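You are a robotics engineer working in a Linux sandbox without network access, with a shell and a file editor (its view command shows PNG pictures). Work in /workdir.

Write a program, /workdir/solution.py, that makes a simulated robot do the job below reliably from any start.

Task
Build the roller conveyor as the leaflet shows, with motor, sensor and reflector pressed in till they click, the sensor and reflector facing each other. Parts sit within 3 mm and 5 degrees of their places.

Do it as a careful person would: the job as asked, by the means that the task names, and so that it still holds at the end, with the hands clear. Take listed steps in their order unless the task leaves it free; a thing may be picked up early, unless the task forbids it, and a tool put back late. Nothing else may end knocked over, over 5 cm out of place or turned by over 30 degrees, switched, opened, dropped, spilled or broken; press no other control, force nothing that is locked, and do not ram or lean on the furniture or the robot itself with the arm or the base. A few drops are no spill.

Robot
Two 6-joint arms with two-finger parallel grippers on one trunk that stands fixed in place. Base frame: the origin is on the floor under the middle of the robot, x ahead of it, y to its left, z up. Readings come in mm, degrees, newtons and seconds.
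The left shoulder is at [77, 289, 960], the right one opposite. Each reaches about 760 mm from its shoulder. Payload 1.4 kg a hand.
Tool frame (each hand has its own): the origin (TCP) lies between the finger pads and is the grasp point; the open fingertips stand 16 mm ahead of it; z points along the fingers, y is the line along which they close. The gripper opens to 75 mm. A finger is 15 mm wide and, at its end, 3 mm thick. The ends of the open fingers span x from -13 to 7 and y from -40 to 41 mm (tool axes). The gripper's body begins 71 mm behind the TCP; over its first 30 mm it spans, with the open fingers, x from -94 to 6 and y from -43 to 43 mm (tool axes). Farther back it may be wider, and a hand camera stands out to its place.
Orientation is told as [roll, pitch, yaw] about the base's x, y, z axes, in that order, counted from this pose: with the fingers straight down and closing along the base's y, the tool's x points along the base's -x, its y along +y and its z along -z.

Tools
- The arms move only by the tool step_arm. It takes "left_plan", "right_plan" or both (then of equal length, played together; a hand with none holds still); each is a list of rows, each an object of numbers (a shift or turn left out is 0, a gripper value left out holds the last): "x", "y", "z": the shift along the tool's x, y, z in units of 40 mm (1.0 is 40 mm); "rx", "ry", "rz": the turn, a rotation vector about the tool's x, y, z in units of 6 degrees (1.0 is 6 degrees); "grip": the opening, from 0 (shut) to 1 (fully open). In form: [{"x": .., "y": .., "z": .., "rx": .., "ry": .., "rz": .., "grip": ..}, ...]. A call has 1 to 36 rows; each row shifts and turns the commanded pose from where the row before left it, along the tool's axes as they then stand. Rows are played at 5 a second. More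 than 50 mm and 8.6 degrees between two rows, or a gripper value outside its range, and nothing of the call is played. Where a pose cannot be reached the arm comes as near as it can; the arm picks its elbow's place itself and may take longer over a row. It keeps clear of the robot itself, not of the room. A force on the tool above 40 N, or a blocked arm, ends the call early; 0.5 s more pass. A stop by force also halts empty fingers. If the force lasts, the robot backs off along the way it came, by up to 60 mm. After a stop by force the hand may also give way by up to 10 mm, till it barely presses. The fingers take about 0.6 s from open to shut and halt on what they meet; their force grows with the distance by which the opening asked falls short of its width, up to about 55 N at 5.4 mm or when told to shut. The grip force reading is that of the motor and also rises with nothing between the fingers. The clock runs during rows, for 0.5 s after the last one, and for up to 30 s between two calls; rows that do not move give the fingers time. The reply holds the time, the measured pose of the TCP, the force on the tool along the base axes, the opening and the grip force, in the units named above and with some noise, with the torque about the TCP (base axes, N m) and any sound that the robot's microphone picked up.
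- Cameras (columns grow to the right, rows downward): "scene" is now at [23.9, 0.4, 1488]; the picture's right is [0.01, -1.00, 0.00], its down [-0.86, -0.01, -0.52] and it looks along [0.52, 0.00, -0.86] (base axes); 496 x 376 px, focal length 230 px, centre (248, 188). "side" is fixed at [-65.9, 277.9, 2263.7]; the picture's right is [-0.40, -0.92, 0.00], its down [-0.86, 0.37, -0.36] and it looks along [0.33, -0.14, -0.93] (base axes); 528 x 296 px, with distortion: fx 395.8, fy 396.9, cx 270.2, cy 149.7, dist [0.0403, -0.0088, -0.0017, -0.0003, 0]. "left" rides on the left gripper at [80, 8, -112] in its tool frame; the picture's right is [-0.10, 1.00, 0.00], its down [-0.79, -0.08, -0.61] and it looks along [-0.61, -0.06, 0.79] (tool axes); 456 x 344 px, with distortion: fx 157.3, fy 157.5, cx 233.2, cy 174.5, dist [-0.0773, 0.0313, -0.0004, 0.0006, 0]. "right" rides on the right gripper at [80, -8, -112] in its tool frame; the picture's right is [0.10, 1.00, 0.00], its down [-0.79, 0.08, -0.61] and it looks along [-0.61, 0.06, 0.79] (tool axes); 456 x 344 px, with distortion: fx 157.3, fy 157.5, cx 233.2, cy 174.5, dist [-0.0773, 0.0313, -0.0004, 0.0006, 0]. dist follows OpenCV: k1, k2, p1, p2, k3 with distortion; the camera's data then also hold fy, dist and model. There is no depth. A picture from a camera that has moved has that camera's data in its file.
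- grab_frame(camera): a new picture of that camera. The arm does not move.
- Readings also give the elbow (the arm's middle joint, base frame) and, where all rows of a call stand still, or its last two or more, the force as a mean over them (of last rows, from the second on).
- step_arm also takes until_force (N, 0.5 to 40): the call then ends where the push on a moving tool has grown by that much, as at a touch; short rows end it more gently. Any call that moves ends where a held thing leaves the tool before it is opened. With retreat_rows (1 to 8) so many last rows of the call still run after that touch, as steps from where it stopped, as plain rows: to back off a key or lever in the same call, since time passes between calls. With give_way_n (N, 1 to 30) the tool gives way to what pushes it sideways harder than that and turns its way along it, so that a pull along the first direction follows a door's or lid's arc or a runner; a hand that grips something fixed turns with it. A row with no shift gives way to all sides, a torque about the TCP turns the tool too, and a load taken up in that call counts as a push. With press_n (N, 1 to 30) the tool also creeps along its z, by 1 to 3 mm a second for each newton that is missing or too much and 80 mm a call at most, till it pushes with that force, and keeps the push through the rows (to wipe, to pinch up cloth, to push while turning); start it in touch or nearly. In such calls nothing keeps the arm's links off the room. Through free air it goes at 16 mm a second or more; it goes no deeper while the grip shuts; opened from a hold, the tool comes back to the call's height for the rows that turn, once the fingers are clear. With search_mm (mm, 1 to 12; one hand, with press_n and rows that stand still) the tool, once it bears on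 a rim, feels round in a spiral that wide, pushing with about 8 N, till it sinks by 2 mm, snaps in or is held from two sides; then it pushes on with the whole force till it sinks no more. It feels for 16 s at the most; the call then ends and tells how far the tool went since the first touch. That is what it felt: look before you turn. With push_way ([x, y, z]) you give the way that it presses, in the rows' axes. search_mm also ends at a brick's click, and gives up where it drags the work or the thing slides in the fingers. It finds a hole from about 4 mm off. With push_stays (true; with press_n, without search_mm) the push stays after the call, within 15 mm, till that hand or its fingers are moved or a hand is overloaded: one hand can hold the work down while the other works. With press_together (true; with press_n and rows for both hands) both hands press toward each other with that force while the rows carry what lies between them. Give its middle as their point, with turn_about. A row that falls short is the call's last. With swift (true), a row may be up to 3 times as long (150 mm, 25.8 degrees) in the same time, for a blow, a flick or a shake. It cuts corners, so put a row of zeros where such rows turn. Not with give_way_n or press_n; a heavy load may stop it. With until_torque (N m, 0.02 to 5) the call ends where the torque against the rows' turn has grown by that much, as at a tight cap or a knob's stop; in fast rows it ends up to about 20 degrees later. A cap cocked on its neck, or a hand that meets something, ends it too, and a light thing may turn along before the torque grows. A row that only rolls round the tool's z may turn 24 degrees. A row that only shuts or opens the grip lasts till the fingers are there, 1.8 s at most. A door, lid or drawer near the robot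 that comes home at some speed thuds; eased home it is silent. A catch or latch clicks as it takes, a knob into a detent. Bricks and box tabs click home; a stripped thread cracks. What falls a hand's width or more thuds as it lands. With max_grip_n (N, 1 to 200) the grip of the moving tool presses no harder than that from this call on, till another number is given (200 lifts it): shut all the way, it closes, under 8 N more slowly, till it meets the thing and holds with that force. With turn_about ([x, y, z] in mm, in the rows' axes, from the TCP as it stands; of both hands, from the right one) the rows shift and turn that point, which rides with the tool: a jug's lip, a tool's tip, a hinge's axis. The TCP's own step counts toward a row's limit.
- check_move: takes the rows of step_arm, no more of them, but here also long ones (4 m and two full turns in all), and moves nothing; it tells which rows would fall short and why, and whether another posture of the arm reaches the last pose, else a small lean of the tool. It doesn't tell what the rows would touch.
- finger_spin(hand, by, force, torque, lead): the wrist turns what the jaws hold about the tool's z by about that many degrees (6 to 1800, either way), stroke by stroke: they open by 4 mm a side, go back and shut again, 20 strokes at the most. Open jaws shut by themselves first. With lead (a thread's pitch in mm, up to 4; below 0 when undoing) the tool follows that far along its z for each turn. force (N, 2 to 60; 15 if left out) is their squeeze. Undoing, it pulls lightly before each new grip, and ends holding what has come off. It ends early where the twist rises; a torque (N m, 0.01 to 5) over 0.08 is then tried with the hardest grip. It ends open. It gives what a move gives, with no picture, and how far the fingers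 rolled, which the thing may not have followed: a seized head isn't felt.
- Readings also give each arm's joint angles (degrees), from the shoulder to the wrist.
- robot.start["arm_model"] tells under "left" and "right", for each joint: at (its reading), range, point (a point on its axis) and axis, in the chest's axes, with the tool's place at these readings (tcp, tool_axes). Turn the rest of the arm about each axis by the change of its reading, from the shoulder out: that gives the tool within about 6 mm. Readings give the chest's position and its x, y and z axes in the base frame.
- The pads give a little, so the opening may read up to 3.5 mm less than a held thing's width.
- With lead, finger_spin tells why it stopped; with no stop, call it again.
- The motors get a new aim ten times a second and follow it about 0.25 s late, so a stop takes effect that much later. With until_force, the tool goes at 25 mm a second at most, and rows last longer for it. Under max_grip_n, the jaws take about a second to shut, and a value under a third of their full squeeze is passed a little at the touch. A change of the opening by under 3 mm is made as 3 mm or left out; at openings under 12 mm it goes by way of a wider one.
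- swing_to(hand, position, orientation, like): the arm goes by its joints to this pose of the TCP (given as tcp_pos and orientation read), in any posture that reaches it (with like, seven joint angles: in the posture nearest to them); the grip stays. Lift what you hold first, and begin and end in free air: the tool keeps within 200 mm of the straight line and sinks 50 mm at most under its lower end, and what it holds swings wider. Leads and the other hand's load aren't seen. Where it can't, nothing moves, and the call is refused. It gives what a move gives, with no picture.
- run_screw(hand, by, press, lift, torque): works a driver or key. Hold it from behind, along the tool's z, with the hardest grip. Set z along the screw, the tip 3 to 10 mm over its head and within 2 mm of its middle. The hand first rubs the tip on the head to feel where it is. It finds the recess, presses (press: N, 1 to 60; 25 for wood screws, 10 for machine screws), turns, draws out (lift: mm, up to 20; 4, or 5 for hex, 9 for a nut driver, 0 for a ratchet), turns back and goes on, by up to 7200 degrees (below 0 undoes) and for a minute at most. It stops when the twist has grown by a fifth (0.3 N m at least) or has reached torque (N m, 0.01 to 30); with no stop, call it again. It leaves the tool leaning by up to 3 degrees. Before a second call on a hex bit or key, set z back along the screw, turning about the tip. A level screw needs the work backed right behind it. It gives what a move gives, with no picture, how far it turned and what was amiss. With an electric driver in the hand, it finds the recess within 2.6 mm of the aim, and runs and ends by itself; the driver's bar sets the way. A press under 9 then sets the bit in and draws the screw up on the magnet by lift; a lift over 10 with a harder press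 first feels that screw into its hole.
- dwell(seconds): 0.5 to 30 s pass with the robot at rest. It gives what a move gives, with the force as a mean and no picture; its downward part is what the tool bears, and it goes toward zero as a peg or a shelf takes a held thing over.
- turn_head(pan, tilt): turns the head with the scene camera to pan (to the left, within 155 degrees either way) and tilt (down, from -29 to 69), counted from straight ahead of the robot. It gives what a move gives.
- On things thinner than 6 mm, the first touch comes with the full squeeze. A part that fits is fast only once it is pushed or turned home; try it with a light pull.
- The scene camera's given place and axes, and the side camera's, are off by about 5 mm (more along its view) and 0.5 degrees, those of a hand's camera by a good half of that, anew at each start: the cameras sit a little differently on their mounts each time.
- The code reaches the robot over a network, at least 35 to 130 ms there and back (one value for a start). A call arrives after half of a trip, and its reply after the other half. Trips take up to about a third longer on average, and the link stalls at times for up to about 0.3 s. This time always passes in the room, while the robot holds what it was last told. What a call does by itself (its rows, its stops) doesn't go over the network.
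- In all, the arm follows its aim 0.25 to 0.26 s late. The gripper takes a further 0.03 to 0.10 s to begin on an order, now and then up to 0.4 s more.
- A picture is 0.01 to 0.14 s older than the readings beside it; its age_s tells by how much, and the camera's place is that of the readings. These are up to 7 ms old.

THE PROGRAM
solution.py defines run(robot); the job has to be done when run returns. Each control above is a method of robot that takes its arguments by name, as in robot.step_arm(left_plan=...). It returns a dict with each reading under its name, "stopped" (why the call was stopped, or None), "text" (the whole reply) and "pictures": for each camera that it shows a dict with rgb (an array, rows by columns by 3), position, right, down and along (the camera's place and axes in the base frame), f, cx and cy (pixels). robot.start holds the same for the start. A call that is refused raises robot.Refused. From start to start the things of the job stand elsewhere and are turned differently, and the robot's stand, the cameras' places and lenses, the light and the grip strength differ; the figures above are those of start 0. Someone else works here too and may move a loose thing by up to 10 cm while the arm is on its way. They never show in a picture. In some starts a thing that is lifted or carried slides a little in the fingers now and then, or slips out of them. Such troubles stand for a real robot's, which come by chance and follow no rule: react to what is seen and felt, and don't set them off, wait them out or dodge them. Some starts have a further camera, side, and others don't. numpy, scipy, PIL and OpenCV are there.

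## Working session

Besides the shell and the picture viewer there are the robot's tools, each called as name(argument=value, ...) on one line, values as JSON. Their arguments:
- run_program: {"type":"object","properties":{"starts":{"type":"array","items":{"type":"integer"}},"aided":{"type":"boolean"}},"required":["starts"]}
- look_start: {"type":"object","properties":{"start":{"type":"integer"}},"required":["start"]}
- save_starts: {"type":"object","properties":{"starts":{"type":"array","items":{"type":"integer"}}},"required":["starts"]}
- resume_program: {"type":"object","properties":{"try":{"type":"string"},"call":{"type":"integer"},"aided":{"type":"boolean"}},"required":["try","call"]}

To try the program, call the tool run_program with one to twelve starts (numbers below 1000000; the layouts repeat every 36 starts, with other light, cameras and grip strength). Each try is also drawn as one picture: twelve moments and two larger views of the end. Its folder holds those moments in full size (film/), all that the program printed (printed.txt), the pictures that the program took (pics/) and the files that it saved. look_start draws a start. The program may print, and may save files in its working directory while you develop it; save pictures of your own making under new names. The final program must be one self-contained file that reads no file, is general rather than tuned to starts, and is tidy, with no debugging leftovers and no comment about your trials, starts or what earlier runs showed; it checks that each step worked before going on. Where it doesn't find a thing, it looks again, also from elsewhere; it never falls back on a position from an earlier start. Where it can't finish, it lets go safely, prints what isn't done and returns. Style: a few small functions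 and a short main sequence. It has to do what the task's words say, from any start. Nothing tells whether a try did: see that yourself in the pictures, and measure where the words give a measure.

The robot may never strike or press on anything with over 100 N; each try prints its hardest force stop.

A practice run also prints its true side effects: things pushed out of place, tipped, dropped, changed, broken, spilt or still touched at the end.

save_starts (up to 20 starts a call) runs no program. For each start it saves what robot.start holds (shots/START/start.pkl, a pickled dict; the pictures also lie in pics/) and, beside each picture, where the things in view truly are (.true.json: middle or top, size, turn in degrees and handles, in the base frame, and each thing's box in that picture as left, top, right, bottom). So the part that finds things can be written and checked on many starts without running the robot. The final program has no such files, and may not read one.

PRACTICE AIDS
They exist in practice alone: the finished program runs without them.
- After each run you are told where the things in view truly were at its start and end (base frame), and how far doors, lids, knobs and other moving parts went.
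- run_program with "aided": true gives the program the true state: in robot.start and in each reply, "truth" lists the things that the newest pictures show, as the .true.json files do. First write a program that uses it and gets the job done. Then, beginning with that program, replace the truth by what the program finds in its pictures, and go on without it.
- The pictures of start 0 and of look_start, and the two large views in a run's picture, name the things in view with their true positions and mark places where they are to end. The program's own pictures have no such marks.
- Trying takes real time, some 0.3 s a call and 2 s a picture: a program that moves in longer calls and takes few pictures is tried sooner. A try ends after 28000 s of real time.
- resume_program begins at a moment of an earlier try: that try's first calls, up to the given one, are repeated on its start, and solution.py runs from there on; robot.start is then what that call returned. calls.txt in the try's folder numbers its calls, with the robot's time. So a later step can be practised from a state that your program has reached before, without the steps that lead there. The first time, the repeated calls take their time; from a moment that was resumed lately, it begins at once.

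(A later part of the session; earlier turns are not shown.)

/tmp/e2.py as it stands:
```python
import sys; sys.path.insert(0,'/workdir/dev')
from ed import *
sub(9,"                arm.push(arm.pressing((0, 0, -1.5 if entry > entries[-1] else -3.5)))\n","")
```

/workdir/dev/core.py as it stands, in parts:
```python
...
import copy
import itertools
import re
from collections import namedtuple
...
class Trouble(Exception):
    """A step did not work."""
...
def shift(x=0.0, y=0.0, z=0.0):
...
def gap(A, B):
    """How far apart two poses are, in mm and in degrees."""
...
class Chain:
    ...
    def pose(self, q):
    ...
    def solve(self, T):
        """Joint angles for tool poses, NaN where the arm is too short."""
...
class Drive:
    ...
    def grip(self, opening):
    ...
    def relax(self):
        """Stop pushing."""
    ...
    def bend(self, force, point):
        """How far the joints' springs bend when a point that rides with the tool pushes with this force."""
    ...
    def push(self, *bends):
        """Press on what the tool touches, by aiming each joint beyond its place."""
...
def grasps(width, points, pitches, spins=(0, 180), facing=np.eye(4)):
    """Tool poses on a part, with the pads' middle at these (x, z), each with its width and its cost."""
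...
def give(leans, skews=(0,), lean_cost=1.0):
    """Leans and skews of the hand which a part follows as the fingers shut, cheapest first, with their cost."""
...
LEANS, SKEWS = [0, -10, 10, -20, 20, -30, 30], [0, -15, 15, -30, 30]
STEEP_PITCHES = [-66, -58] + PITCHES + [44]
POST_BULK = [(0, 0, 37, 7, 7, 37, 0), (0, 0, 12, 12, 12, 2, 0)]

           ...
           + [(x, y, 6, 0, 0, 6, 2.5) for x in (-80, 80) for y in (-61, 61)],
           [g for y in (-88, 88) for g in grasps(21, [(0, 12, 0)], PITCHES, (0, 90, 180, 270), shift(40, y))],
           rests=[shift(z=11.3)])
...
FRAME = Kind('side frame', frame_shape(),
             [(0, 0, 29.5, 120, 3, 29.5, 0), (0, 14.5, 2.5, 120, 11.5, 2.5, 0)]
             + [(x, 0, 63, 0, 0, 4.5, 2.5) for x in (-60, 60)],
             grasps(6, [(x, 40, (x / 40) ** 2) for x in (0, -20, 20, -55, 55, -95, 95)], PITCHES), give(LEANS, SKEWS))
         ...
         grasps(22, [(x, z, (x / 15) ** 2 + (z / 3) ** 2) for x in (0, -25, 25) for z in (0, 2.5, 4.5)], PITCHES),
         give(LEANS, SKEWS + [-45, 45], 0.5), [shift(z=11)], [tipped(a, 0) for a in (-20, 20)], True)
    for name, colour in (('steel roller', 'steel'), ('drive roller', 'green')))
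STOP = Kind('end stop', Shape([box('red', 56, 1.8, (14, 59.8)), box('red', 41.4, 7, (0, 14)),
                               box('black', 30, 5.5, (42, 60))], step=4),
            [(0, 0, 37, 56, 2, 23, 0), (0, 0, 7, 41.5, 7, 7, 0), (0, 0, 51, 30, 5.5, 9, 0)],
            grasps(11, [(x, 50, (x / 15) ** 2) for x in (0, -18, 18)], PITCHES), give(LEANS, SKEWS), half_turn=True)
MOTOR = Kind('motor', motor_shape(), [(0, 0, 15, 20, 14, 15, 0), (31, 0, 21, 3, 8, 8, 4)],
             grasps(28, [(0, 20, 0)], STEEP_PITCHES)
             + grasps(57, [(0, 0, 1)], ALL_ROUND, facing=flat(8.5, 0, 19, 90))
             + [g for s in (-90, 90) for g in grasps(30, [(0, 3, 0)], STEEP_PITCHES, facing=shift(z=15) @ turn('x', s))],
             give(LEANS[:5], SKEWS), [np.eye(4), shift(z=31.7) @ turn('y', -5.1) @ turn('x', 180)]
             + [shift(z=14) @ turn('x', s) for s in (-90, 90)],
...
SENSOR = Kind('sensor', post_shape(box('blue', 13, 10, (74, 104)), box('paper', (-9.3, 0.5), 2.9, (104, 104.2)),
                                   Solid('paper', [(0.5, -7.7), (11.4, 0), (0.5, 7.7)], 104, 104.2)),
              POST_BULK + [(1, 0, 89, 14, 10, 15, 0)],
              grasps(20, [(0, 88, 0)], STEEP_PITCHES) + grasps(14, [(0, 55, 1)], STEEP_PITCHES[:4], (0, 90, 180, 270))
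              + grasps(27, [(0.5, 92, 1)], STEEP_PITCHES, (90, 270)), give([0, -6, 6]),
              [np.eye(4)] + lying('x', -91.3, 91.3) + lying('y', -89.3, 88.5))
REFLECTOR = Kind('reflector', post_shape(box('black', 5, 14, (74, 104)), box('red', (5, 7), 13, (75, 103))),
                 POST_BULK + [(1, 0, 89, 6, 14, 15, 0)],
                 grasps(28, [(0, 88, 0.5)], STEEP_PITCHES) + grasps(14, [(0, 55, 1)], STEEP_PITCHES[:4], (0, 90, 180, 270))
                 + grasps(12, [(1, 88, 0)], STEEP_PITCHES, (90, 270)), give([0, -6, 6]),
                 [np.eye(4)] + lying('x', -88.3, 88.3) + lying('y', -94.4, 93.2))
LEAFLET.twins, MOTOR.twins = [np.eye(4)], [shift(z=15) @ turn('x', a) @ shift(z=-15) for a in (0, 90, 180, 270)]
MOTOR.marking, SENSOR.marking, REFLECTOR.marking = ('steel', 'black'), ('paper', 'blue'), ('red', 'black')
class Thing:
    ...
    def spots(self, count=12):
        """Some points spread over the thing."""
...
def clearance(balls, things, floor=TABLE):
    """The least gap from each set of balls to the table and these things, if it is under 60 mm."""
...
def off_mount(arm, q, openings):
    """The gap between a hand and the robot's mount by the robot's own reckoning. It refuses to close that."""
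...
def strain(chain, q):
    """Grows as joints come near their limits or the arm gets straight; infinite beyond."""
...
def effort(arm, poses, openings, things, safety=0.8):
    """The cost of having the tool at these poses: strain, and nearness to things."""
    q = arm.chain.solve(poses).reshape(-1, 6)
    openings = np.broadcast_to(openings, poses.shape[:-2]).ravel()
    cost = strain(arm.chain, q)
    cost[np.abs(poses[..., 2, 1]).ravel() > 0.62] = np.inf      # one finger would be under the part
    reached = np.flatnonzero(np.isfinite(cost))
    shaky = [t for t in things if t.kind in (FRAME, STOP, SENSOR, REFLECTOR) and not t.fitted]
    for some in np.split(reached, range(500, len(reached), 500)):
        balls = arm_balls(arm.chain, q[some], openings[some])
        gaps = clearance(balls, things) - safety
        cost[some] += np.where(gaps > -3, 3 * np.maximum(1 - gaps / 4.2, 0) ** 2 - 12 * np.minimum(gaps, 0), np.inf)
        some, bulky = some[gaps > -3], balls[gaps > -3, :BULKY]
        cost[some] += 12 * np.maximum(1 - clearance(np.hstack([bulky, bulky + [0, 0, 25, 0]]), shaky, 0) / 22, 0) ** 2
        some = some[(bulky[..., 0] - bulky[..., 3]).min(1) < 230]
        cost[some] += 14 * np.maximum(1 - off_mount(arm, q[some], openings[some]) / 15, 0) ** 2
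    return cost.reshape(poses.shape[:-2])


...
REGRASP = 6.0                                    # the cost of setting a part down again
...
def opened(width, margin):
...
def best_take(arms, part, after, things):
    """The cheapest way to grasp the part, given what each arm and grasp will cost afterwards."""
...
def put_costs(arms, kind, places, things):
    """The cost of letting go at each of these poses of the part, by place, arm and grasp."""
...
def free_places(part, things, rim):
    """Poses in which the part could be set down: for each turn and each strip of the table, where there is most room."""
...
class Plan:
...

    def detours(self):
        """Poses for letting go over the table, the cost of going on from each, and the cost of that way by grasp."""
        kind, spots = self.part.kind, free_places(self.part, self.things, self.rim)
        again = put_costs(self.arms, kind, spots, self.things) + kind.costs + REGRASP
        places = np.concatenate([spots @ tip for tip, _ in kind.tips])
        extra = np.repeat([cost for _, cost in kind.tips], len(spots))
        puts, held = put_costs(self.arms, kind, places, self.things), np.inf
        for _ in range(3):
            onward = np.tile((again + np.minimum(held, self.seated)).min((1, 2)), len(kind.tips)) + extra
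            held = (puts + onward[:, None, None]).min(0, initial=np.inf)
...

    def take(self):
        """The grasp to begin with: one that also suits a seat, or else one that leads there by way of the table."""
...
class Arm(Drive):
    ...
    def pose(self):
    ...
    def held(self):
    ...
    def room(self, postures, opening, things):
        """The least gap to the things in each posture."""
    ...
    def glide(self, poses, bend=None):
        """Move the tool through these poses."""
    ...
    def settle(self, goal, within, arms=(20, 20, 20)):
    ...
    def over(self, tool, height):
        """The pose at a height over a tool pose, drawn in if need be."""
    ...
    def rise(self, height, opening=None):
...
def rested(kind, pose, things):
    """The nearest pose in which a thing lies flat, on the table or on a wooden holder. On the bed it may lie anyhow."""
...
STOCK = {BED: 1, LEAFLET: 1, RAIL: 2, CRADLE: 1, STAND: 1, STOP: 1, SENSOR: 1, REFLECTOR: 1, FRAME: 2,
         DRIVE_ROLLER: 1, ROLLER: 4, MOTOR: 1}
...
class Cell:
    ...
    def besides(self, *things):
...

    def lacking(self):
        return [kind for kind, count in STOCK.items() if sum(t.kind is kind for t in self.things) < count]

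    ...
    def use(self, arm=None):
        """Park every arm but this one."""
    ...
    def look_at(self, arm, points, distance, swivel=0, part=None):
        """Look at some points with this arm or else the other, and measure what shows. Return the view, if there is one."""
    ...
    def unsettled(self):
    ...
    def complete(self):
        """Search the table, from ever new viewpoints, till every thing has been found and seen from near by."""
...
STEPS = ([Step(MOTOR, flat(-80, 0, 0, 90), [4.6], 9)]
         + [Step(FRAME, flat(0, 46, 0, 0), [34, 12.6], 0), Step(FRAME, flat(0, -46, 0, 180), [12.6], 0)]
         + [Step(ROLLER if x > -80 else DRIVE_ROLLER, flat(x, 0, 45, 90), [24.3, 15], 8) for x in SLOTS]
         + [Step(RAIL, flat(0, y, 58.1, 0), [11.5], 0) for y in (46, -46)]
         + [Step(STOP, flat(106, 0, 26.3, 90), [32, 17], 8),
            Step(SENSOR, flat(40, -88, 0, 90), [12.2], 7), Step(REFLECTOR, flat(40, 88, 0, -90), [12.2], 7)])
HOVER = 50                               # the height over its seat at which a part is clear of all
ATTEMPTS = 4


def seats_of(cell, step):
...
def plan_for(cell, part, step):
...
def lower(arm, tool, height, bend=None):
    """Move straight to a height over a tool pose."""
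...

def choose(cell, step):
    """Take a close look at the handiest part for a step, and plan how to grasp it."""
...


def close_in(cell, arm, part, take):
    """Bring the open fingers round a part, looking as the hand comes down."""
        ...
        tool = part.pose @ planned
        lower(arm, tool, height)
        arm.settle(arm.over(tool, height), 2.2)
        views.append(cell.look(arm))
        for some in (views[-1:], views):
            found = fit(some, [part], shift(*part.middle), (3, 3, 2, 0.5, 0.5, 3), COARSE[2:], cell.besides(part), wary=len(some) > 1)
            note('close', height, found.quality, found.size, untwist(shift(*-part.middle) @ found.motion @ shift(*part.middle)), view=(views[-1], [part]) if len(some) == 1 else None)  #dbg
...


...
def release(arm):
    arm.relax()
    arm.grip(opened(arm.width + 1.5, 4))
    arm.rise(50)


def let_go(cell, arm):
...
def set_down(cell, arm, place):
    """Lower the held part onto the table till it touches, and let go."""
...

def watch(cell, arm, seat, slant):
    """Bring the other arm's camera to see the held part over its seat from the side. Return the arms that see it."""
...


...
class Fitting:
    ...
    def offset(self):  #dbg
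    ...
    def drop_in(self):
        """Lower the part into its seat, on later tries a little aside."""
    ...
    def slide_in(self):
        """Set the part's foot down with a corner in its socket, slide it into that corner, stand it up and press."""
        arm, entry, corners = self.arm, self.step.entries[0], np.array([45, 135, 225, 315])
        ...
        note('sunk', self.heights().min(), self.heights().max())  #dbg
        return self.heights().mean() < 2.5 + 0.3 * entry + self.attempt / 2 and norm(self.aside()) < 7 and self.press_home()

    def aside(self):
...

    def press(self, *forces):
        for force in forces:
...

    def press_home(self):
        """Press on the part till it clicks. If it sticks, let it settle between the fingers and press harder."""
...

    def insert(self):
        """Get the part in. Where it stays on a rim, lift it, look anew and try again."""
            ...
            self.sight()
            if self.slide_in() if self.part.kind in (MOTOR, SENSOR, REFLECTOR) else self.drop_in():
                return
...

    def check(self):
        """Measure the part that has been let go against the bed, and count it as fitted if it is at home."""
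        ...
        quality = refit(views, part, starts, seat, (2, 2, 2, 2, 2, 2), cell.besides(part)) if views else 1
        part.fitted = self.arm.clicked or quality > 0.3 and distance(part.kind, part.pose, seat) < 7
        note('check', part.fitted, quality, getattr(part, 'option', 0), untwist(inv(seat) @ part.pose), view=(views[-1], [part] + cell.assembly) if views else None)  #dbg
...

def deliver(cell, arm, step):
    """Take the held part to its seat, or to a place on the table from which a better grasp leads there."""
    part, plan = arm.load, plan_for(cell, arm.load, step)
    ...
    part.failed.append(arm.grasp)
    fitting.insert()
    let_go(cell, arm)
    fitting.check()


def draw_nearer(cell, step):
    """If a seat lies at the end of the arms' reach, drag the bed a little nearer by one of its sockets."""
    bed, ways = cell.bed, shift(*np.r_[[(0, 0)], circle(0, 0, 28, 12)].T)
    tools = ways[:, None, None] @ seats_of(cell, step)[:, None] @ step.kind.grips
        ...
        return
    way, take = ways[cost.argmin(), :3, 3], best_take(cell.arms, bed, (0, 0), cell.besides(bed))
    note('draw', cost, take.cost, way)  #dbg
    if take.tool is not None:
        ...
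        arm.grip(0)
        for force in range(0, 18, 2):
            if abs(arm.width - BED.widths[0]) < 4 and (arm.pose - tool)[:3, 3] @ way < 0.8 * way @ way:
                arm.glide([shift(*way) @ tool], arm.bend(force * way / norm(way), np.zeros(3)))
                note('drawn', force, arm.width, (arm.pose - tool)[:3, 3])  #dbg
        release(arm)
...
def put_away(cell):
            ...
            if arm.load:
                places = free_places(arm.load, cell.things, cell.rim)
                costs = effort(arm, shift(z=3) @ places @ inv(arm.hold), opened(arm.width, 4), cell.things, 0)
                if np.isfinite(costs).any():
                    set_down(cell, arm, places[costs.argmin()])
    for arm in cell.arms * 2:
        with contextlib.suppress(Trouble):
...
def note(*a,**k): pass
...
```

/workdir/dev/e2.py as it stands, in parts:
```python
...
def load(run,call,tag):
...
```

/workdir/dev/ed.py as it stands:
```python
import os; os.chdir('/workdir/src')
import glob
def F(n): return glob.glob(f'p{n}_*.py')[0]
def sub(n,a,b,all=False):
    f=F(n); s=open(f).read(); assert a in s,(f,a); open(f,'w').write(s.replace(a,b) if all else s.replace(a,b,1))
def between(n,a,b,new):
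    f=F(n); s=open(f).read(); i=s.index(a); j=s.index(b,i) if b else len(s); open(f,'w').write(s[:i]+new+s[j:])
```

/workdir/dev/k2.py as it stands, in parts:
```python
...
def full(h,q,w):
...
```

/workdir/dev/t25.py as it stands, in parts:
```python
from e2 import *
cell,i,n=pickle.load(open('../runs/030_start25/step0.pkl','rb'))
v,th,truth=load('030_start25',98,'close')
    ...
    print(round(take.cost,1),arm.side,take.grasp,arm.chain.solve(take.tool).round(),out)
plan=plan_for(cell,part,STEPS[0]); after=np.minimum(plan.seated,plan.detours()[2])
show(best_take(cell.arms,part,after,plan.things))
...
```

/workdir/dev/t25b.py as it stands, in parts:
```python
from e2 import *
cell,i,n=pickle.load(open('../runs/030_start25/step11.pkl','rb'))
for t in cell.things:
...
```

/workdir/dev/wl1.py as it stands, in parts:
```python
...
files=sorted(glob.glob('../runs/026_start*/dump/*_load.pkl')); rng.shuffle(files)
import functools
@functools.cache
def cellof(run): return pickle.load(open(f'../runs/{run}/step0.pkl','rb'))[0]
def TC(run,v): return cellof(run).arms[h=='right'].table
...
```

```bash
cd /workdir/dev; pkill -f pl1.py; ./E <<'EOF'
sub(4,"""        cost[some] += 12 * np.maximum(1 - clearance(np.hstack([bulky, bulky + [0, 0, 25, 0]]), shaky, 0) / 22, 0) ** 2
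""","""        way_down = np.hstack([bulky + [0, 0, height, 0] for height in (0, 30, 60)])
        cost[some] += 18 * np.maximum(1 - clearance(way_down, shaky, 0) / 22, 0) ** 2
""")
sub(1,"import itertools\n","import functools\nimport itertools\n")
sub(4,"    def detours(self):","    @functools.cached_property\n    def detours(self):")
between(4,"    def take(self):","",'''    def take(self, without=None):
        """The grasp to begin with: one that also suits a seat, or else one that leads there by way of the table."""
        things = [t for t in self.things if t is not without]
        take = best_take(self.arms, self.part, self.seated, things)
        if take.cost > REGRASP + 3:
            take = best_take(self.arms, self.part, np.minimum(self.seated, self.detours[2]), things)
        return take
''')
sub(9,"plan.detours()","plan.detours")
sub(3,"POST_BULK = [","""SHAFT_GRASPS = grasps(14, [(0, 55, 1)], STEEP_PITCHES[:4] + [-130, -110, -90, -76, 76, 90, 110, 130], (0, 90, 180, 270))
POST_BULK = [""")
sub(3,"grasps(14, [(0, 55, 1)], STEEP_PITCHES[:4], (0, 90, 180, 270))","SHAFT_GRASPS",True)
sub(3,"give(LEANS, SKEWS + [-45, 45], 0.5)","give(LEANS + [-38, 38], SKEWS + [-45, 45], 0.5)")
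between(9,"def choose(cell, step):","def close_in(",'''def side_places(cell, part, wanted):
    """Places on the table for a part that is in the way, and how much each would still be in the way of these parts."""
    places = free_places(part, cell.besides(part), cell.rim)
    apart = np.min([norm(places[:, :3, 3] - t.middle, axis=1) for t in wanted] + [np.full(len(places), 240)], 0)
    return places, (240 - apart) / 5


def make_room(cell, plan, take):
    """If a part is awkward to get at, see whether a neighbour had better be moved first. Return a part and its grasp."""
    options = [(take.cost, plan.part, take)]
    for other in cell.besides(plan.part, *cell.assembly):
        if take.cost > AWKWARD and other.kind in STOCK and other.kind.grips is not None and norm(other.middle - plan.part.middle) < 250:
            eased = plan.take(other).cost + 4 + 8 * (other.kind in POSTS)
            if eased < take.cost:
                places, cost = side_places(cell, other, [plan.part])
                after = put_costs(cell.arms, other.kind, places, cell.besides(other)) + cost[:, None, None]
                removal = best_take(cell.arms, other, after.min(0, initial=np.inf), cell.besides(other))
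                options.append((eased + removal.cost / 2, other, removal))
    note('room', [o[0] for o in options], [o[1].kind.name for o in options])  #dbg
    return min(options, key=lambda option: option[0])[1:]


def choose(cell, step):
    """Take a close look at the handiest part for a step, and plan what to grasp and how."""
    parts = cell.loose(step.kind)
    seated = plan_for(cell, parts[0], step).seated
    takes = [best_take(cell.arms, t, np.minimum(seated, REGRASP + 3), cell.besides(t)) for t in parts]
    part, take = min(zip(parts, takes), key=lambda pair: pair[1].cost)
    cell.look_at(take.arm, part.spots(), 170 + part.kind.shape.radius / 2, (0, 35, -35)[cell.mishaps % 3], part)
    if cell.unsettled():
        cell.complete()
    if part not in cell.things:
        raise Trouble(f'the {part.kind.name} is not where it was')
    plan = plan_for(cell, part, step)
    part, take = make_room(cell, plan, plan.take())
    note('take', part.kind.name, take.cost, take.arm.side, take.grasp, take.opening)  #dbg
    if take.tool is None:
        raise Trouble(f'no way to grasp the {part.kind.name}')
    return part, take


''')
sub(9,"ATTEMPTS = 4\n","ATTEMPTS = 4\nAWKWARD = 24                             # a grasp that costs more is worth some preparation\n")
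sub(3,"LEAFLET.twins, MOTOR.twins =","POSTS = SENSOR, REFLECTOR\nLEAFLET.twins, MOTOR.twins =")
sub(9,"in (MOTOR, SENSOR, REFLECTOR) else","in (MOTOR, *POSTS) else")
sub(4,"(FRAME, STOP, SENSOR, REFLECTOR)","(FRAME, STOP, *POSTS)")
sub(8,"    def lacking(self):","""    def loose(self, kind):
        return [t for t in self.things if t.kind is kind and not t.fitted]

    def lacking(self):""")
sub(9,"""        lower(arm, tool, height)
        arm.settle(arm.over(tool, height), 2.2)
""","""        lower(arm, tool, height)
        if gap(arm.pose, arm.over(tool, height))[0] > 22:
            raise Trouble(f'something is in the way to the {part.kind.name}')
        arm.settle(arm.over(tool, height), 2.2)
""")
sub(9,"""            arm.relax()
            if not arm.load and arm.width < 70:""","""            arm.bias, arm.lost = np.zeros(6), True
            arm.relax()
            if not arm.load and arm.width < 70:""")
sub(9,"def watch(cell, arm, seat, slant):",'''def put_aside(cell, arm, wanted=()):
    """Set the held part down where it is not in the way of the wanted ones."""
    places, cost = side_places(cell, arm.load, wanted)
    cost += effort(arm, shift(z=3) @ places @ inv(arm.hold), opened(arm.width, 4), cell.things, 0)
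    if not np.isfinite(cost).any():
        raise Trouble(f'no way to put the {arm.load.kind.name} down')
    set_down(cell, cell.use(arm), places[cost.argmin()])


def watch(cell, arm, seat, slant):''')
sub(9,"""            deliver(cell, arm, step)
        except""","""            deliver(cell, arm, step) if arm.load.kind is step.kind else put_aside(cell, arm, cell.loose(step.kind))
        except""")
between(9,"                places = free_places(arm.load, cell.things, cell.rim)\n                costs","    for arm in cell.arms * 2:","                put_aside(cell, arm)\n")
EOF
sed -i 's/detours()/detours/' pl1.py t25.py; cat > t25c.py <<'EOF'
from e2 import *
import core,time
core.note=lambda *a,**k:print(*map(fmt,a))
cell,i,n=pickle.load(open('../runs/030_start25/step0.pkl','rb'))
v,th,truth=load('030_start25',98,'close')
part=next(t for t in cell.things if t.kind is MOTOR); part.pose=th[0].pose
t0=time.time(); plan=plan_for(cell,part,STEPS[0]); p,t=make_room(cell,plan,plan.take()); print(p.kind.name,t.cost,time.time()-t0)
def chain(cell,part,step):
    kind=step.kind; txt=''
    for i in range(4):
        plan=plan_for(cell,part,step); k=plan.take()
        if k.tool is None: txt+='INF'; break
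        ai=cell.arms.index(k.arm); txt+='LR'[ai]+f'{k.cost:.0f}g{k.grasp}^{gap(k.tool,part.pose@kind.grips[k.grasp])[1]:.0f} '
        c=plan.seated[ai,k.grasp]
        if c<REGRASP: break
        P,on,_=plan.detours; c2=on+effort(k.arm,P@kind.grips[k.grasp],opened(kind.widths[k.grasp],4),plan.things)
        if c<c2.min(): break
        part.pose=rested(kind,P[c2.argmin()],[])
    print(kind.name,txt)
cell,i,n=pickle.load(open('../runs/030_start25/step11.pkl','rb'))
for k,st in((SENSOR,11),(REFLECTOR,12)): chain(cell,cell.loose(k)[0],STEPS[st])
EOF
python t25c.py; ls ../runs/030_start30/*.pkl | tail -3; grep -e STEP -e take -e TROUBLE ../runs/030_start30/notes.txt | tail -14 | cut -c1-200
```

```text
room [36.47 22.46] [motor end stop]
end stop 0.753702319304532 9.381121158599854
sensor R22g56^0 R10g12^0 R1g7^0 
reflector R82g56^0 R39g50^0 L0g81^0 
../runs/030_start30/step5.pkl
../runs/030_start30/step6.pkl
../runs/030_start30/step7.pkl
765 1638s take steel roller 0.77 left 36 42.00
875 1754s STEP 7 steel roller
881 1774s take steel roller 76.90 left 168 50.00
886 1797s TROUBLE the left arm was held up
897 1825s take steel roller inf left 0 None
897 1825s TROUBLE no way to grasp the steel roller
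907 1860s take steel roller 74.26 left 169 40.00
912 1886s TROUBLE the left arm was held up
923 1913s take steel roller inf left 0 None
923 1913s TROUBLE no way to grasp the steel roller
933 1946s take steel roller inf left 0 None
933 1946s TROUBLE no way to grasp the steel roller
943 1981s take steel roller inf left 0 None
943 1981s TROUBLE no way to grasp the steel roller
```

```bash
cd /workdir/dev; cat > t30.py <<'EOF'
from e2 import *
import core,time
cell,i,n=pickle.load(open('../runs/030_start25/step11.pkl','rb'))
part=cell.loose(REFLECTOR)[0]; plan=plan_for(cell,part,STEPS[12]); P,on,held=plan.detours
print(np.sort(plan.seated.ravel())[:5].round(1), held[1,56], np.sort(on[np.abs(P[:,2,2])<.5])[:5], best_take(cell.arms,part,(0,0),plan.things)[0:3:2])
cell,i,n=pickle.load(open('../runs/030_start30/step7.pkl','rb'))
part=cell.loose(ROLLER)[0]; print(part.pose.round(2)[:3],cell.things[0].pose[:3,3], cell.arms[0].chain.base)
k=best_take(cell.arms,part,(0,0),cell.besides(part)); print(k.cost,k.grasp,k.arm.chain.solve(k.tool).round(),k.tool.round(2)[:3])
q=k.arm.chain.solve(k.tool)[None]; print(off_mount(k.arm,q,np.array([k.opening])),k.arm.room(q,k.opening,cell.things),strain(k.arm.chain,q))
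for dx in(10,20,30,40):
    p=Thing(ROLLER,shift(dx)@part.pose); print(dx,best_take(cell.arms,p,(0,0),cell.besides(part)).cost)
EOF
python t30.py; awk '$1>=480 && $1<=490' ../runs/030_start30/notes.txt | cut -c1-120;  grep -E "^(48[4-7]) " ../runs/030_start30/trace.txt | cut -c1-100; grep -A3 "STEP 6" ../runs/030_start30/notes.txt | head -3; grep -i "roller" ../runs/030_start30/printed.txt | head
```

```text
[0. 0. 0. 0. 0.] 55.8197091762569 [8.3303863  8.34156991 8.37046201 8.40822628 8.44607566] (np.float64(26.749828458934008), np.int64(56))
[[ 3.0000e-01 -9.5000e-01  0.0000e+00  1.7336e+02]
 [ 9.5000e-01  3.0000e-01  0.0000e+00  7.6020e+01]
 [-0.0000e+00 -0.0000e+00  1.0000e+00  7.5051e+02]] [  3.22242827  -3.92192104 816.58368108] [ 59.9 300.  959.8]
59.68251782518407 169 [-22.  33.  54. -70. -36.  95.] [[-7.0000e-02 -9.0000e-01 -4.4000e-01  1.8444e+02]
 [-8.5000e-01  2.8000e-01 -4.5000e-01  1.0343e+02]
 [ 5.3000e-01  3.4000e-01 -7.8000e-01  7.6122e+02]]
[2.90120211] [-1.81122176] [0.3153447]
10 15.114452725109455
20 10.115479658135008
30 7.019933484882588
40 3.8517707639425214
480 929s close 30 0.68 62.07 [1.3 -0.2 -0.2 -0.2 0.1 -0.2]
480 929s close 30 0.67 96.61 [0.1 -1.8 -0.6 -0.1 0.0 -0.4]
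482 933s nudge [2.7 -2.4 0.1] [-0.1 -0.2 0.0] [0.00 -0.00 0.00 -1.03 -0.21 0.26]
483 933s close 0 0.67 43.79 [-0.4 -0.7 0.9 -0.1 0.1 0.5]
483 933s close 0 0.62 140.59 [0.1 0.5 0.7 -0.1 0.0 0.1]
483 933s twins [0.63] [0] [2.21]
484 935s gripped 20.40 22 [-0.9 0.9 -0.4 0.5 0.3 0.1]
486 938s load 0.67 0 [-0.4 0.2 0.2 -0.0 -0.3 -0.1] 20.40
487 942s EVENT step_arm [stopped in row 9 (left hand): the held thing left the tool; the commanded pose is now the measu
487 942s TROUBLE the left arm was held up
484 l 2 q -32.29 22.49 58.35 -90.64 -52.40 -66.07 lag -0.09 0.18 -0.21 -1.25 -0.75 0.61 bias -0.09 -
485 l 11 q -32.04 11.21 56.38 -77.69 -52.39 -66.35 lag 0.20 -1.37 -0.85 0.61 -0.13 -0.28 bias -0.09 
487 l 36 q -31.86 -3.51 48.14 -55.05 -52.45 -66.83 lag -25.02 22.64 -52.45 19.79 85.20 91.16 bias -0
468 892s STEP 6 steel roller
474 911s refresh steel roller 1.00 0.94 0.67 off [-3.8 -2.6 -0.0]
474 911s twins [0.94] [0] [0.94]
```

```bash
cd /workdir/dev; ./E <<'EOF'
between(3,"SHAFT_GRASPS = ","POST_BULK = [","""SHAFT_GRASPS = [(tool @ shift(z=-4), width, cost) for tool, width, cost in
                grasps(14, [(0, 55, 1)], STEEP_PITCHES[:4] + [-130, -110, -90, -76, 76, 90, 110, 130], (0, 90, 180, 270))]
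""")
EOF
python t25c.py | tail -2; awk '/STEP 0/{f=1} /STEP 1 /{exit} f' ../runs/030_start35/notes.txt | grep -e take -e sunk -e press -e EVENT -e TROUBLE -e upright -e gripped | cut -c1-110 | head -48
```

```text
sensor R22g56^0 R10g12^0 R1g7^0 
reflector R22g56^0 R11g50^0 L0g81^0 
104 209s take motor 3.51 right 6 52.00
111 220s gripped 27.70 28 [1.3 0.7 2.7 0.1 -0.1 -0.2]
131 251s upright [1.2 -2.2 2.3 -0.2 0.0 -0.2]
133 253s sunk 2.21 2.62
136 262s press 12 [-1.7 -1.0 1.1 -0.1 0.8 0.3]
137 264s press 18 [-3.2 -1.1 -0.6 -0.1 1.2 0.3]
138 266s press 21 [-5.0 -1.7 -2.8 -0.2 1.7 0.3]
142 271s press 18 [-5.5 -1.0 -5.7 0.1 1.6 0.5]
143 279s press rub [-4.9 0.4 -4.9 0.3 1.7 0.6]
144 281s EVENT step_arm [stopped in row 6 (right hand): the arm was blocked; the commanded pose is now the mea
145 283s EVENT step_arm [stopped in row 6 (right hand): the arm was blocked; the commanded pose is now the mea
169 314s upright [-3.2 2.1 2.8 0.3 0.0 -0.1]
173 324s sunk 4.32 4.81
189 344s upright [-2.7 2.6 2.4 0.2 -0.0 0.3]
191 346s sunk 2.06 2.27
194 356s press 12 [-5.8 0.2 0.6 0.1 0.1 0.6]
195 358s press 18 [-8.2 -1.5 -1.9 -0.2 0.6 0.7]
196 359s press 21 [-9.6 -2.2 -3.3 -0.3 0.9 0.7]
200 365s press 18 [-7.3 -1.4 -0.6 -0.1 0.3 0.5]
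201 372s press rub [-8.0 -0.8 -1.0 0.0 0.5 0.7]
202 374s press 24 [-10.4 -2.8 -4.0 -0.3 1.0 0.7]
203 376s EVENT step_arm [stopped in row 6 (right hand): the arm was blocked (hand on something outside); the c
231 411s upright [-2.3 -1.5 -0.2 0.5 0.1 0.0]
233 413s sunk 0.45 1.44
236 422s press 12 [-2.1 -0.3 -0.7 0.8 -0.3 -0.4]
237 424s press 18 [-5.3 -2.4 -3.8 0.4 0.3 -0.4]
238 426s press 21 [-6.1 -2.8 -4.5 0.5 0.3 -0.3]
242 431s press 18 [-4.4 -1.4 -2.2 0.8 -0.0 -0.3]
243 439s press rub [-4.5 -1.4 -2.3 0.9 -0.1 -0.1]
244 440s press 24 [-6.8 -3.1 -5.2 0.6 0.2 0.0]
245 442s EVENT step_arm [stopped in row 5 (right hand): the arm was blocked (hand on something outside); the c
248 446s TROUBLE the motor does not go in
275 500s upright [0.1 0.9 1.4 0.3 -0.1 0.1]
277 502s sunk 1.86 2.23
280 511s press 12 [-3.0 0.3 0.2 0.6 0.2 0.4]
281 513s press 18 [-5.9 -1.8 -2.4 0.3 0.7 0.5]
282 515s press 21 [-6.6 -2.4 -3.5 0.2 0.8 0.5]
286 520s press 18 [-5.1 -1.8 -2.2 0.4 0.3 0.4]
287 528s press rub [-6.0 -2.7 -2.7 0.3 0.4 0.4]
288 530s press 24 [-7.5 -3.5 -6.2 0.1 0.8 0.5]
289 531s EVENT step_arm [stopped in row 5 (right hand): the arm was blocked (hand on something outside); the c
310 557s upright [-0.2 -2.2 4.8 0.2 0.3 -0.3]
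314 566s sunk 4.98 6.02
328 583s upright [-2.3 2.8 3.6 -0.1 0.2 0.2]
332 593s sunk 2.86 3.02
335 602s press 12 [-5.4 -0.3 1.5 -0.1 0.6 -0.0]
336 604s press 18 [-6.7 -1.3 -0.1 -0.4 1.0 -0.0]
337 606s press 21 [-7.5 -1.5 -1.3 -0.5 1.3 -0.0]
```

```bash
cd /workdir/dev; cat > pr1.py <<'EOF'
import glob,re,sys,numpy as np
for f in sorted(sum((glob.glob(f'../runs/{a}*/notes.txt') for a in sys.argv[2:]),[])):
    out=[];on=False; tr={l.split()[0]:l.split() for l in open(f.replace('notes','trace')) if l[0].isdigit()}
    for l in open(f):
        p=l.split()
        if p[2]=='STEP': on=p[-1] in sys.argv[1]
        if not on: continue
        v=re.findall(r'-?\d+\.\d+',l)
        if p[2]=='upright': q=np.array(tr[p[0]][4:10],float); z0=np.array(v[:3],float); out.append(f'| p{q[1:4].sum():.0f} j5:{q[4]:.0f} j6:{q[5]:.0f}')
        if p[2]=='sunk': out.append('s'+v[0][:3])
        if p[2]=='press' and p[0] in tr:
            F=re.findall(r'-?\d+\.\d+',' '.join(tr[p[0]]).split(' F ')[1]); out.append(f'{p[3]}:{float(v[0]):.0f},{float(v[2]):.0f}F{float(F[2]):.0f}')
        if p[2]=='EVENT' and 'snap' in l: out.append('SNAP')
    print(f.split('/')[2].replace('_start','s'),' '.join(out)[:230])
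EOF
python pr1.py motor 029 030
```

```text
029s1 | p-16 j5:10 j6:35 s1.8 12:-1,0F16 18:1,-2F22 21:2,-3F23 18:1,-1F19 rub:1,-2F21 24:3,-4F26 | p-16 j5:9 j6:35 s-0. 12:-1,-1F15 18:0,-3F20 21:2,-4F23 18:-0,-2F19 rub:-0,-3F20 24:2,-5F26 | p-16 j5:10 j6:35 s1.8 12:-1,0F16 18:1,-2F22 
029s13 
029s14 | p-4 j5:2 j6:11 s8.8 | p-5 j5:3 j6:11 s0.9 12:-0,0F13 SNAP 18:-1,-2F21
029s18 | p-6 j5:4 j6:18 s1.5 12:-0,1F15 SNAP 18:-1,-0F22
029s19 | p2 j5:-1 j6:-3 s1.4 12:-1,0F16 SNAP 18:-1,-1F21
029s20 | p-12 j5:-21 j6:-59 s1.2 SNAP 12:-0,-1F15
029s21 | p-9 j5:-10 j6:-63 s0.4 12:0,-3F14 SNAP 18:0,-6F20
029s22 | p-0 j5:3 j6:24 s1.9 12:-1,2F15 SNAP 18:-1,-0F20
029s27 | p-4 j5:2 j6:8 s0.7 12:-0,-1F15 SNAP 18:-0,-4F19
029s4 | p7 j5:36 j6:-70 s-0. 12:0,-3F14 18:0,-5F19 21:0,-6F22 18:0,-6F18 rub:0,-7F19 24:-0,-9F24 30:-2,-13F30 | p9 j5:38 j6:-68 s-2. 12:-0,-4F14 18:-0,-7F21 SNAP 21:-1,-9F23
029s7 | p3 j5:5 j6:-65 s2.4 12:-3,2F14 18:-3,2F21 21:-3,2F24 SNAP 18:-3,1F20
029s9 | p-0 j5:2 j6:26 s1.4 12:-0,0F14 SNAP 18:-1,-1F20
030s13 | p0 j5:-2 j6:8 s1.1 12:-0,1F12 SNAP 18:-0,-1F21
030s24 | p-37 j5:5 j6:10 s1.9 SNAP 12:-2,-2F12
030s25 | p-8 j5:3 j6:24 s2.5 12:-1,1F14 SNAP 18:-1,-1F20
030s26 | p-3 j5:-25 j6:-90 s2.4 12:1,1F13 SNAP 18:1,-1F18
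030s28 | p-28 j5:44 j6:52 s1.3 12:6,-1F14 SNAP
030s29 | p10 j5:-1 j6:13 s1.4 12:-0,0F15 SNAP 18:0,-2F20
030s30 | p-2 j5:-1 j6:27 s1.7 12:-0,1F13 SNAP 18:-0,-1F21
030s32 | p1 j5:0 j6:11 s1.8 12:-0,1F15 SNAP 18:-0,-0F22
030s33 | p-1 j5:8 j6:94 s-0. SNAP 12:-2,-3F12
030s34 | p-10 j5:2 j6:33 s2.0 12:-0,-0F15 SNAP 18:-0,-3F21
030s35 | p-14 j5:-13 j6:-36 s2.2 12:-2,1F14 18:-3,-1F21 21:-5,-3F24 18:-6,-6F20 rub:-5,-5F21 | p-15 j5:-13 j6:-36 s4.3 | p-19 j5:-17 j6:-36 s2.0 12:-6,1F13 18:-8,-2F20 21:-10,-3F23 18:-7,-1F19 rub:-8,-1F19 24:-10,-4F25 | p-19 j5:-17 j6:-
030s7 | p3 j5:4 j6:-66 s2.0 12:-2,2F15 18:-3,1F21 21:-3,1F25 SNAP 18:-2,0F20
```

```bash
cd /workdir/dev; awk '/STEP 0/{f=1} /STEP 1 /{exit} f' ../runs/030_start35/notes.txt | awk '$1>=128 && $1<=236' | grep -e " load " -e " bed " -e " both " | cut -c1-130 | awk '$1==133||$1==191||$1==233||$3!="bed"'; grep -E "^(13[5-9]|14[0-5]) " ../runs/030_start35/trace.txt | sed 's/bias.* F/F/' | cut -c1-150; cat ce2.py | head -20
```

```text
133 253s bed [-0.0 -0.6 2.5 -0.1 0.4 0.3] true [-80.3 7.2 17.8] err [0.8 1.4 1.7]
152 295s load 0.63 0 [-2.3 -0.3 -1.2 -0.1 -1.7 -0.1] 34.60
152 295s both [-0.6 -0.1 0.9 -1.1 1.4 0.4] true [-79.0 8.0 19.8] err [-1.3 0.3 -2.1]
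155 298s load 0.64 0 [-1.4 -0.5 0.2 -0.2 3.1 -0.0] 34.60
155 298s both [-0.2 -0.5 0.4 -3.6 -1.3 0.2] true [-79.0 8.0 17.8] err [-1.6 -0.1 -0.2]
179 332s load 0.65 0 [-0.7 0.5 2.1 -0.1 4.8 -0.0] 27.40
179 332s both [-2.2 -2.0 42.9 0.1 4.8 -0.5] true [-78.0 8.0 58.8] err [0.1 -0.3 0.4]
191 346s bed [-4.2 0.7 2.1 0.1 -0.2 0.6] true [-80.0 8.0 17.8] err [-0.7 -3.8 1.5]
210 388s load 0.61 0 [0.5 0.1 0.1 -0.1 -1.0 -0.0] 27.40
210 388s both [-12.0 -9.4 26.6 -1.9 1.3 -0.2] true [-71.0 -2.0 42.8] err [-0.1 -1.1 0.7]
213 392s load 0.60 0 [-0.6 0.2 0.7 0.1 1.2 0.0] 27.40
213 392s both [1.6 5.0 7.9 6.0 -4.5 0.4] true [-83.0 10.0 24.8] err [-0.3 -1.2 0.7]
233 413s bed [-0.7 0.2 0.9 0.8 -0.6 -0.5] true [-79.0 8.0 17.8] err [-0.9 -0.4 0.2]
136 r 6 q 38.67 67.65 -43.86 -37.40 -12.32 -36.23 lag -0.08 5.89 2.39 2.21 1.35 -0.15 F [-0.4, -1.0, 14.2] w 27.4
137 r 6 q 38.67 67.85 -43.91 -37.23 -12.07 -36.26 lag -0.08 8.03 3.60 2.99 1.69 -0.44 F [-3.1, -2.8, 20.9] w 27.4
138 r 6 q 38.67 68.14 -44.01 -36.95 -11.85 -36.31 lag -0.08 9.04 4.22 3.11 1.82 -0.52 F [-0.8, -1.8, 24.3] w 27.4
139 r 4 q 38.67 67.54 -44.29 -37.16 -12.08 -36.26 lag -0.08 0.67 -0.38 0.28 0.35 0.04 F [6.8, 5.6, 2.8] w 27.4
140 r 2 q 38.67 67.49 -43.22 -38.33 -11.86 -36.33 lag -0.08 0.73 -1.44 1.45 0.13 0.11 F [7.9, 6.0, 2.0] w 35.0
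141 r 2 q 38.67 67.55 -43.35 -38.24 -11.90 -36.18 lag -0.08 0.66 -1.31 1.35 0.17 -0.04 F [3.6, 2.2, -0.4] w 34.6
142 r 6 q 38.67 67.83 -42.71 -38.28 -11.57 -36.18 lag -0.08 7.97 2.93 3.41 1.46 -0.28 F [2.7, 3.8, 20.5] w 34.6
143 r 35 q 38.67 68.21 -43.64 -37.77 -11.34 -36.13 lag -0.08 7.82 4.44 2.43 1.46 -0.43 F [-2.6, -2.9, 21.2] w 34.6
144 r 6 q 38.67 68.22 -44.41 -37.38 -11.52 -36.13 lag -0.08 10.41 5.45 3.34 2.09 -0.44 F [1.2, 1.2, 4.0] w 34.6
145 r 6 q 38.67 67.89 -43.68 -37.93 -11.50 -36.11 lag 0.00 12.95 5.81 5.27 2.17 -0.63 F [0.0, 1.1, 4.0] w 34.6
import sys
from e2 import *
from sheet import sheet
ims=[]
for a in sys.argv[1:]:
    r,c,g=a.split(':'); v,t,_=load(r.replace('s','_start'),int(c),g)
    for z in zoom(v,t[:1],s=5,m=14):
        k=min(440/z.shape[0],680/z.shape[1]); ims.append(cv2.resize(np.ascontiguousarray(z),None,fx=k,fy=k,interpolation=cv2.INTER_AREA))
sheet(ims,'/workdir/view/a.png',2,1,False)
```

```bash
cd /workdir/dev; python pr1.py sensorreflector 029 030 | sed 's/ j5[^s]* s/ s/g' | cut -c1-170; grep -e draw -e STEP ../runs/030_start7/notes.txt | grep -B1 "draw " | cut -c1-150
```

```text
029s1 | p4 s2.3 12:0,1F13 SNAP 18:-0,-0F21 | p-1 s0.6 12:-0,-0F15 SNAP 18:-1,-2F20
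029s13 
029s14 | p-17 s1.2 SNAP 12:-4,-2F14 | p-36 s2.0 SNAP 12:1,-1F17
029s18 | p-7 s2.7 12:-1,1F14 SNAP 18:-1,-1F21 | p-30 s1.7 12:3,-1F14 SNAP
029s19 
029s20 | p-3 s1.4 12:1,1F15 SNAP 18:1,-0F20 | p-9 s2.5 12:1,2F14 SNAP 18:1,-0F21
029s21 | p-16 s1.5 12:-1,-1F14 SNAP 18:-2,-4F20 | p-27 s1.2 12:-0,0F15 SNAP 18:-2,-2F21
029s22 | p-4 s2.5 12:-0,2F16 SNAP 18:-0,0F21 | p-27 s1.1 12:2,0F16 SNAP 18:5,-4F21
029s27 | p-26 s2.3 12:-1,-1F16 SNAP 18:-4,-4F20 | p-31 s14. | p-31 s1.1 12:3,-3F14 SNAP 18:6,-9F18
029s4 | p-31 s1.7 12:-1,-1F15 SNAP | p-30 s0.9 SNAP 12:3,-4F16
029s7 
029s9 | p-7 s2.4 SNAP 12:-1,1F16 | p-28 s1.0 12:2,-1F14 SNAP 18:6,-5F20
030s13 | p9 s0.0 12:2,-2F13 SNAP 18:3,-3F23 | p-21 s0.7 12:1,-2F14 SNAP 18:2,-5F20
030s24 | p-28 s2.0 12:-3,0F14 SNAP 18:-5,-4F21 | p-27 s1.0 12:1,-2F14 SNAP 18:4,-6F20
030s25 
030s26 
030s28 
030s29 | p-10 s1.9 12:-2,0F14 SNAP 18:-3,-2F20 | p-34 s1.3 SNAP 12:5,-3F14
030s30 
030s32 | p-14 s2.1 12:-2,-0F15 SNAP 18:-4,-4F22 | p-41 s0.9 SNAP 12:0,-4F15
030s33 | p-2 s-0. 12:-1,-1F17 SNAP 18:-1,-3F21 | p-0 s-0. 12:-1,-2F14 SNAP 18:-2,-4F21
030s34 | p-3 s1.8 12:3,-1F13 SNAP 18:3,-3F18 | p14 s1.6 12:-0,-1F14 SNAP 18:-1,-3F21
030s35 | p-8 s1.7 12:-1,1F15 SNAP 18:-1,-1F20 | p-23 s0.6 12:1,-1F14 SNAP 18:3,-4F21
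030s7 | p-33 s2.0 SNAP 12:-1,-2F14 | p-8 s0.7 SNAP 12:1,-1F17
889 1414s STEP 10 end stop
889 1414s draw [25.9 42.8 42.8 42.7 42.7 5.4 3.3 3.2 3.3 4.2 17.9 42.8 42.8] 5.83 [-28.5 0.0 0.0]
```

```bash
cd /workdir/dev; ./E <<'EOF'
sub(9,"and norm(self.aside()) < 7 and self.press_home()","and norm(self.aside()) < 7")
sub(9,'''slide it into that corner, stand it up and press."""''','''slide it into that corner, and stand it up."""''')
between(9,"    def press(self, *forces):","    def insert(self):",'''    def press(self, point, *forces):
        """Press down with a point that rides with the tool, ever harder, till there is a click."""
        self.arms = [self.cell.use(self.arm)]
        for force in forces:
            with contextlib.suppress(Trouble):
                if not self.arm.clicked:
                    self.arm.push(self.arm.bend(np.array([0, 0, -force]), point))
                    note('press', force, self.offset())  #dbg

    def poke(self):
        """Press on the top of the part, which has been let go, with the shut fingers."""
        arm, tips = self.arm, np.array([1, 0, 16.0])
        top = (self.seat @ shift(z=self.part.kind.shape.corners[:, 2].max()))[:3, 3]
        tool = shift(*top - (arm.pose @ shift(*tips))[:3, 3]) @ arm.pose
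        arm.grip(0)
        lower(arm, tool, 9)
        arm.settle(shift(z=8) @ tool, 1.5)
        arm.dip(9, top)
        self.press(tips, 15, 21, 27)
        arm.relax()
        arm.rise(45)

''')
sub(9,"if self.slide_in() if self.part.kind in (MOTOR, *POSTS) else self.drop_in():","if self.slide_in() if self.part.kind in CLICKING else self.drop_in():")
sub(9,"ATTEMPTS = 4\n","CLICKING = MOTOR, *POSTS\nATTEMPTS = 4\n")
sub(9,"""    fitting.insert()
    let_go(cell, arm)
    fitting.check()
""","""    fitting.insert()
    if part.kind in CLICKING:
        fitting.press(arm.hold[:3, 3], 12, 18)
    let_go(cell, arm)
    if part.kind in CLICKING and not arm.clicked:
        fitting.poke()
    fitting.check()
""")
sub(9,"part.fitted = self.arm.clicked or quality > 0.3 and","part.fitted = self.arm.clicked if part.kind in CLICKING else quality > 0.3 and")
sub(3,"grasps(21, [(0, 12, 0)], PITCHES, (0, 90, 180, 270), shift(40, y))","grasps(21, [(0, 12, 0)], PITCHES[:4], (0, 90, 180, 270), shift(40, y))")
between(9,"    way, take = ways[cost.argmin(), :3, 3]","    note('draw'","""    way = ways[cost.argmin(), :3, 3]
    crosswise = 20 * (1 + (bed.pose @ BED.grips)[:, :3, 2] @ way / norm(way))      # the wrist bends under such a pull
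    take = best_take(cell.arms, bed, (crosswise, crosswise), cell.besides(bed))
""")
between(9,"        for force in range(0, 18, 2):","                note('drawn'","""        for force in range(0, 22, 3):
            if abs(arm.width - BED.widths[0]) < 4 and (arm.pose - tool)[:3, 3] @ way < 0.8 * way @ way:
                arm.glide([shift(*way) @ tool], arm.bend(force * (0.8 * way / norm(way) + [0, 0, 0.6]), np.zeros(3)))
""")
EOF
cat > ../solution.py <<'EOF'
import sys; sys.path.insert(0,'/workdir/dev')
def run(robot):
    from harness import job
    job(robot,resume='/workdir/runs/030_start7/step10.pkl',upto=11,troubles=5)
EOF
```

```text
(no output)
```

resume_program(try="030_start7", call=889, aided=true)

```text
start 7: the program ran to its end; ended at 1647 s after 134 calls; force stops 0; side effects: none; picture: runs/031_start7/film.png
truly, at the start (base frame, mm): conveyor bed middle [468.0, 194.0, 752.0], turned -2.0 degrees; side frame middle [499.0, 461.0, 775.0], turned -89.0 degrees; guide rail middle [412.0, 429.0, 748.0], turned 88.0 degrees; side frame middle [694.0, 501.0, 775.0], turned -176.0 degrees; guide rail middle [306.0, 535.0, 748.0], turned 100.0 degrees; drive roller middle [329.0, -168.0, 751.0], turned -4.0 degrees; steel roller middle [279.0, -96.0, 751.0], turned -7.0 degrees; steel roller middle [639.0, -360.0, 751.0], turned 25.0 degrees; steel roller middle [530.0, -338.0, 751.0], turned -139.0 degrees; steel roller middle [668.0, -237.0, 751.0], turned -161.0 degrees; end stop middle [544.0, -228.0, 770.0], turned -104.0 degrees; gear motor middle [351.0, 20.0, 754.0], turned 142.0 degrees; light sensor middle [575.0, -79.0, 800.0], turned -112.0 degrees; reflector middle [550.0, -139.0, 800.0], turned -112.0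 degrees; roller cradle middle [415.0, -145.0, 746.0], turned -90.0 degrees
truly, at the end (base frame, mm): conveyor bed middle [456.0, 197.0, 752.0], turned 1.0 degrees; side frame middle [455.0, 255.0, 786.0], turned -179.0 degrees; guide rail middle [456.0, 244.0, 817.0], turned 2.0 degrees; side frame middle [458.0, 140.0, 786.0], turned 1.0 degrees; guide rail middle [458.0, 151.0, 817.0], turned 1.0 degrees; drive roller middle [377.0, 195.0, 796.0], turned 1.0 degrees; steel roller middle [417.0, 196.0, 796.0], turned 1.0 degrees; steel roller middle [496.0, 198.0, 796.0], turned -178.0 degrees; steel roller middle [457.0, 197.0, 796.0], turned 1.0 degrees; steel roller middle [536.0, 199.0, 796.0], turned 1.0 degrees; end stop middle [562.0, 199.0, 807.0], turned -179.0 degrees; gear motor middle [376.0, 203.0, 768.0], turned 2.0 degrees; light sensor middle [575.0, -79.0, 800.0], turned -112.0 degrees; reflector middle [550.0, -139.0, 800.0], turned -112.0 degrees
built 14
```

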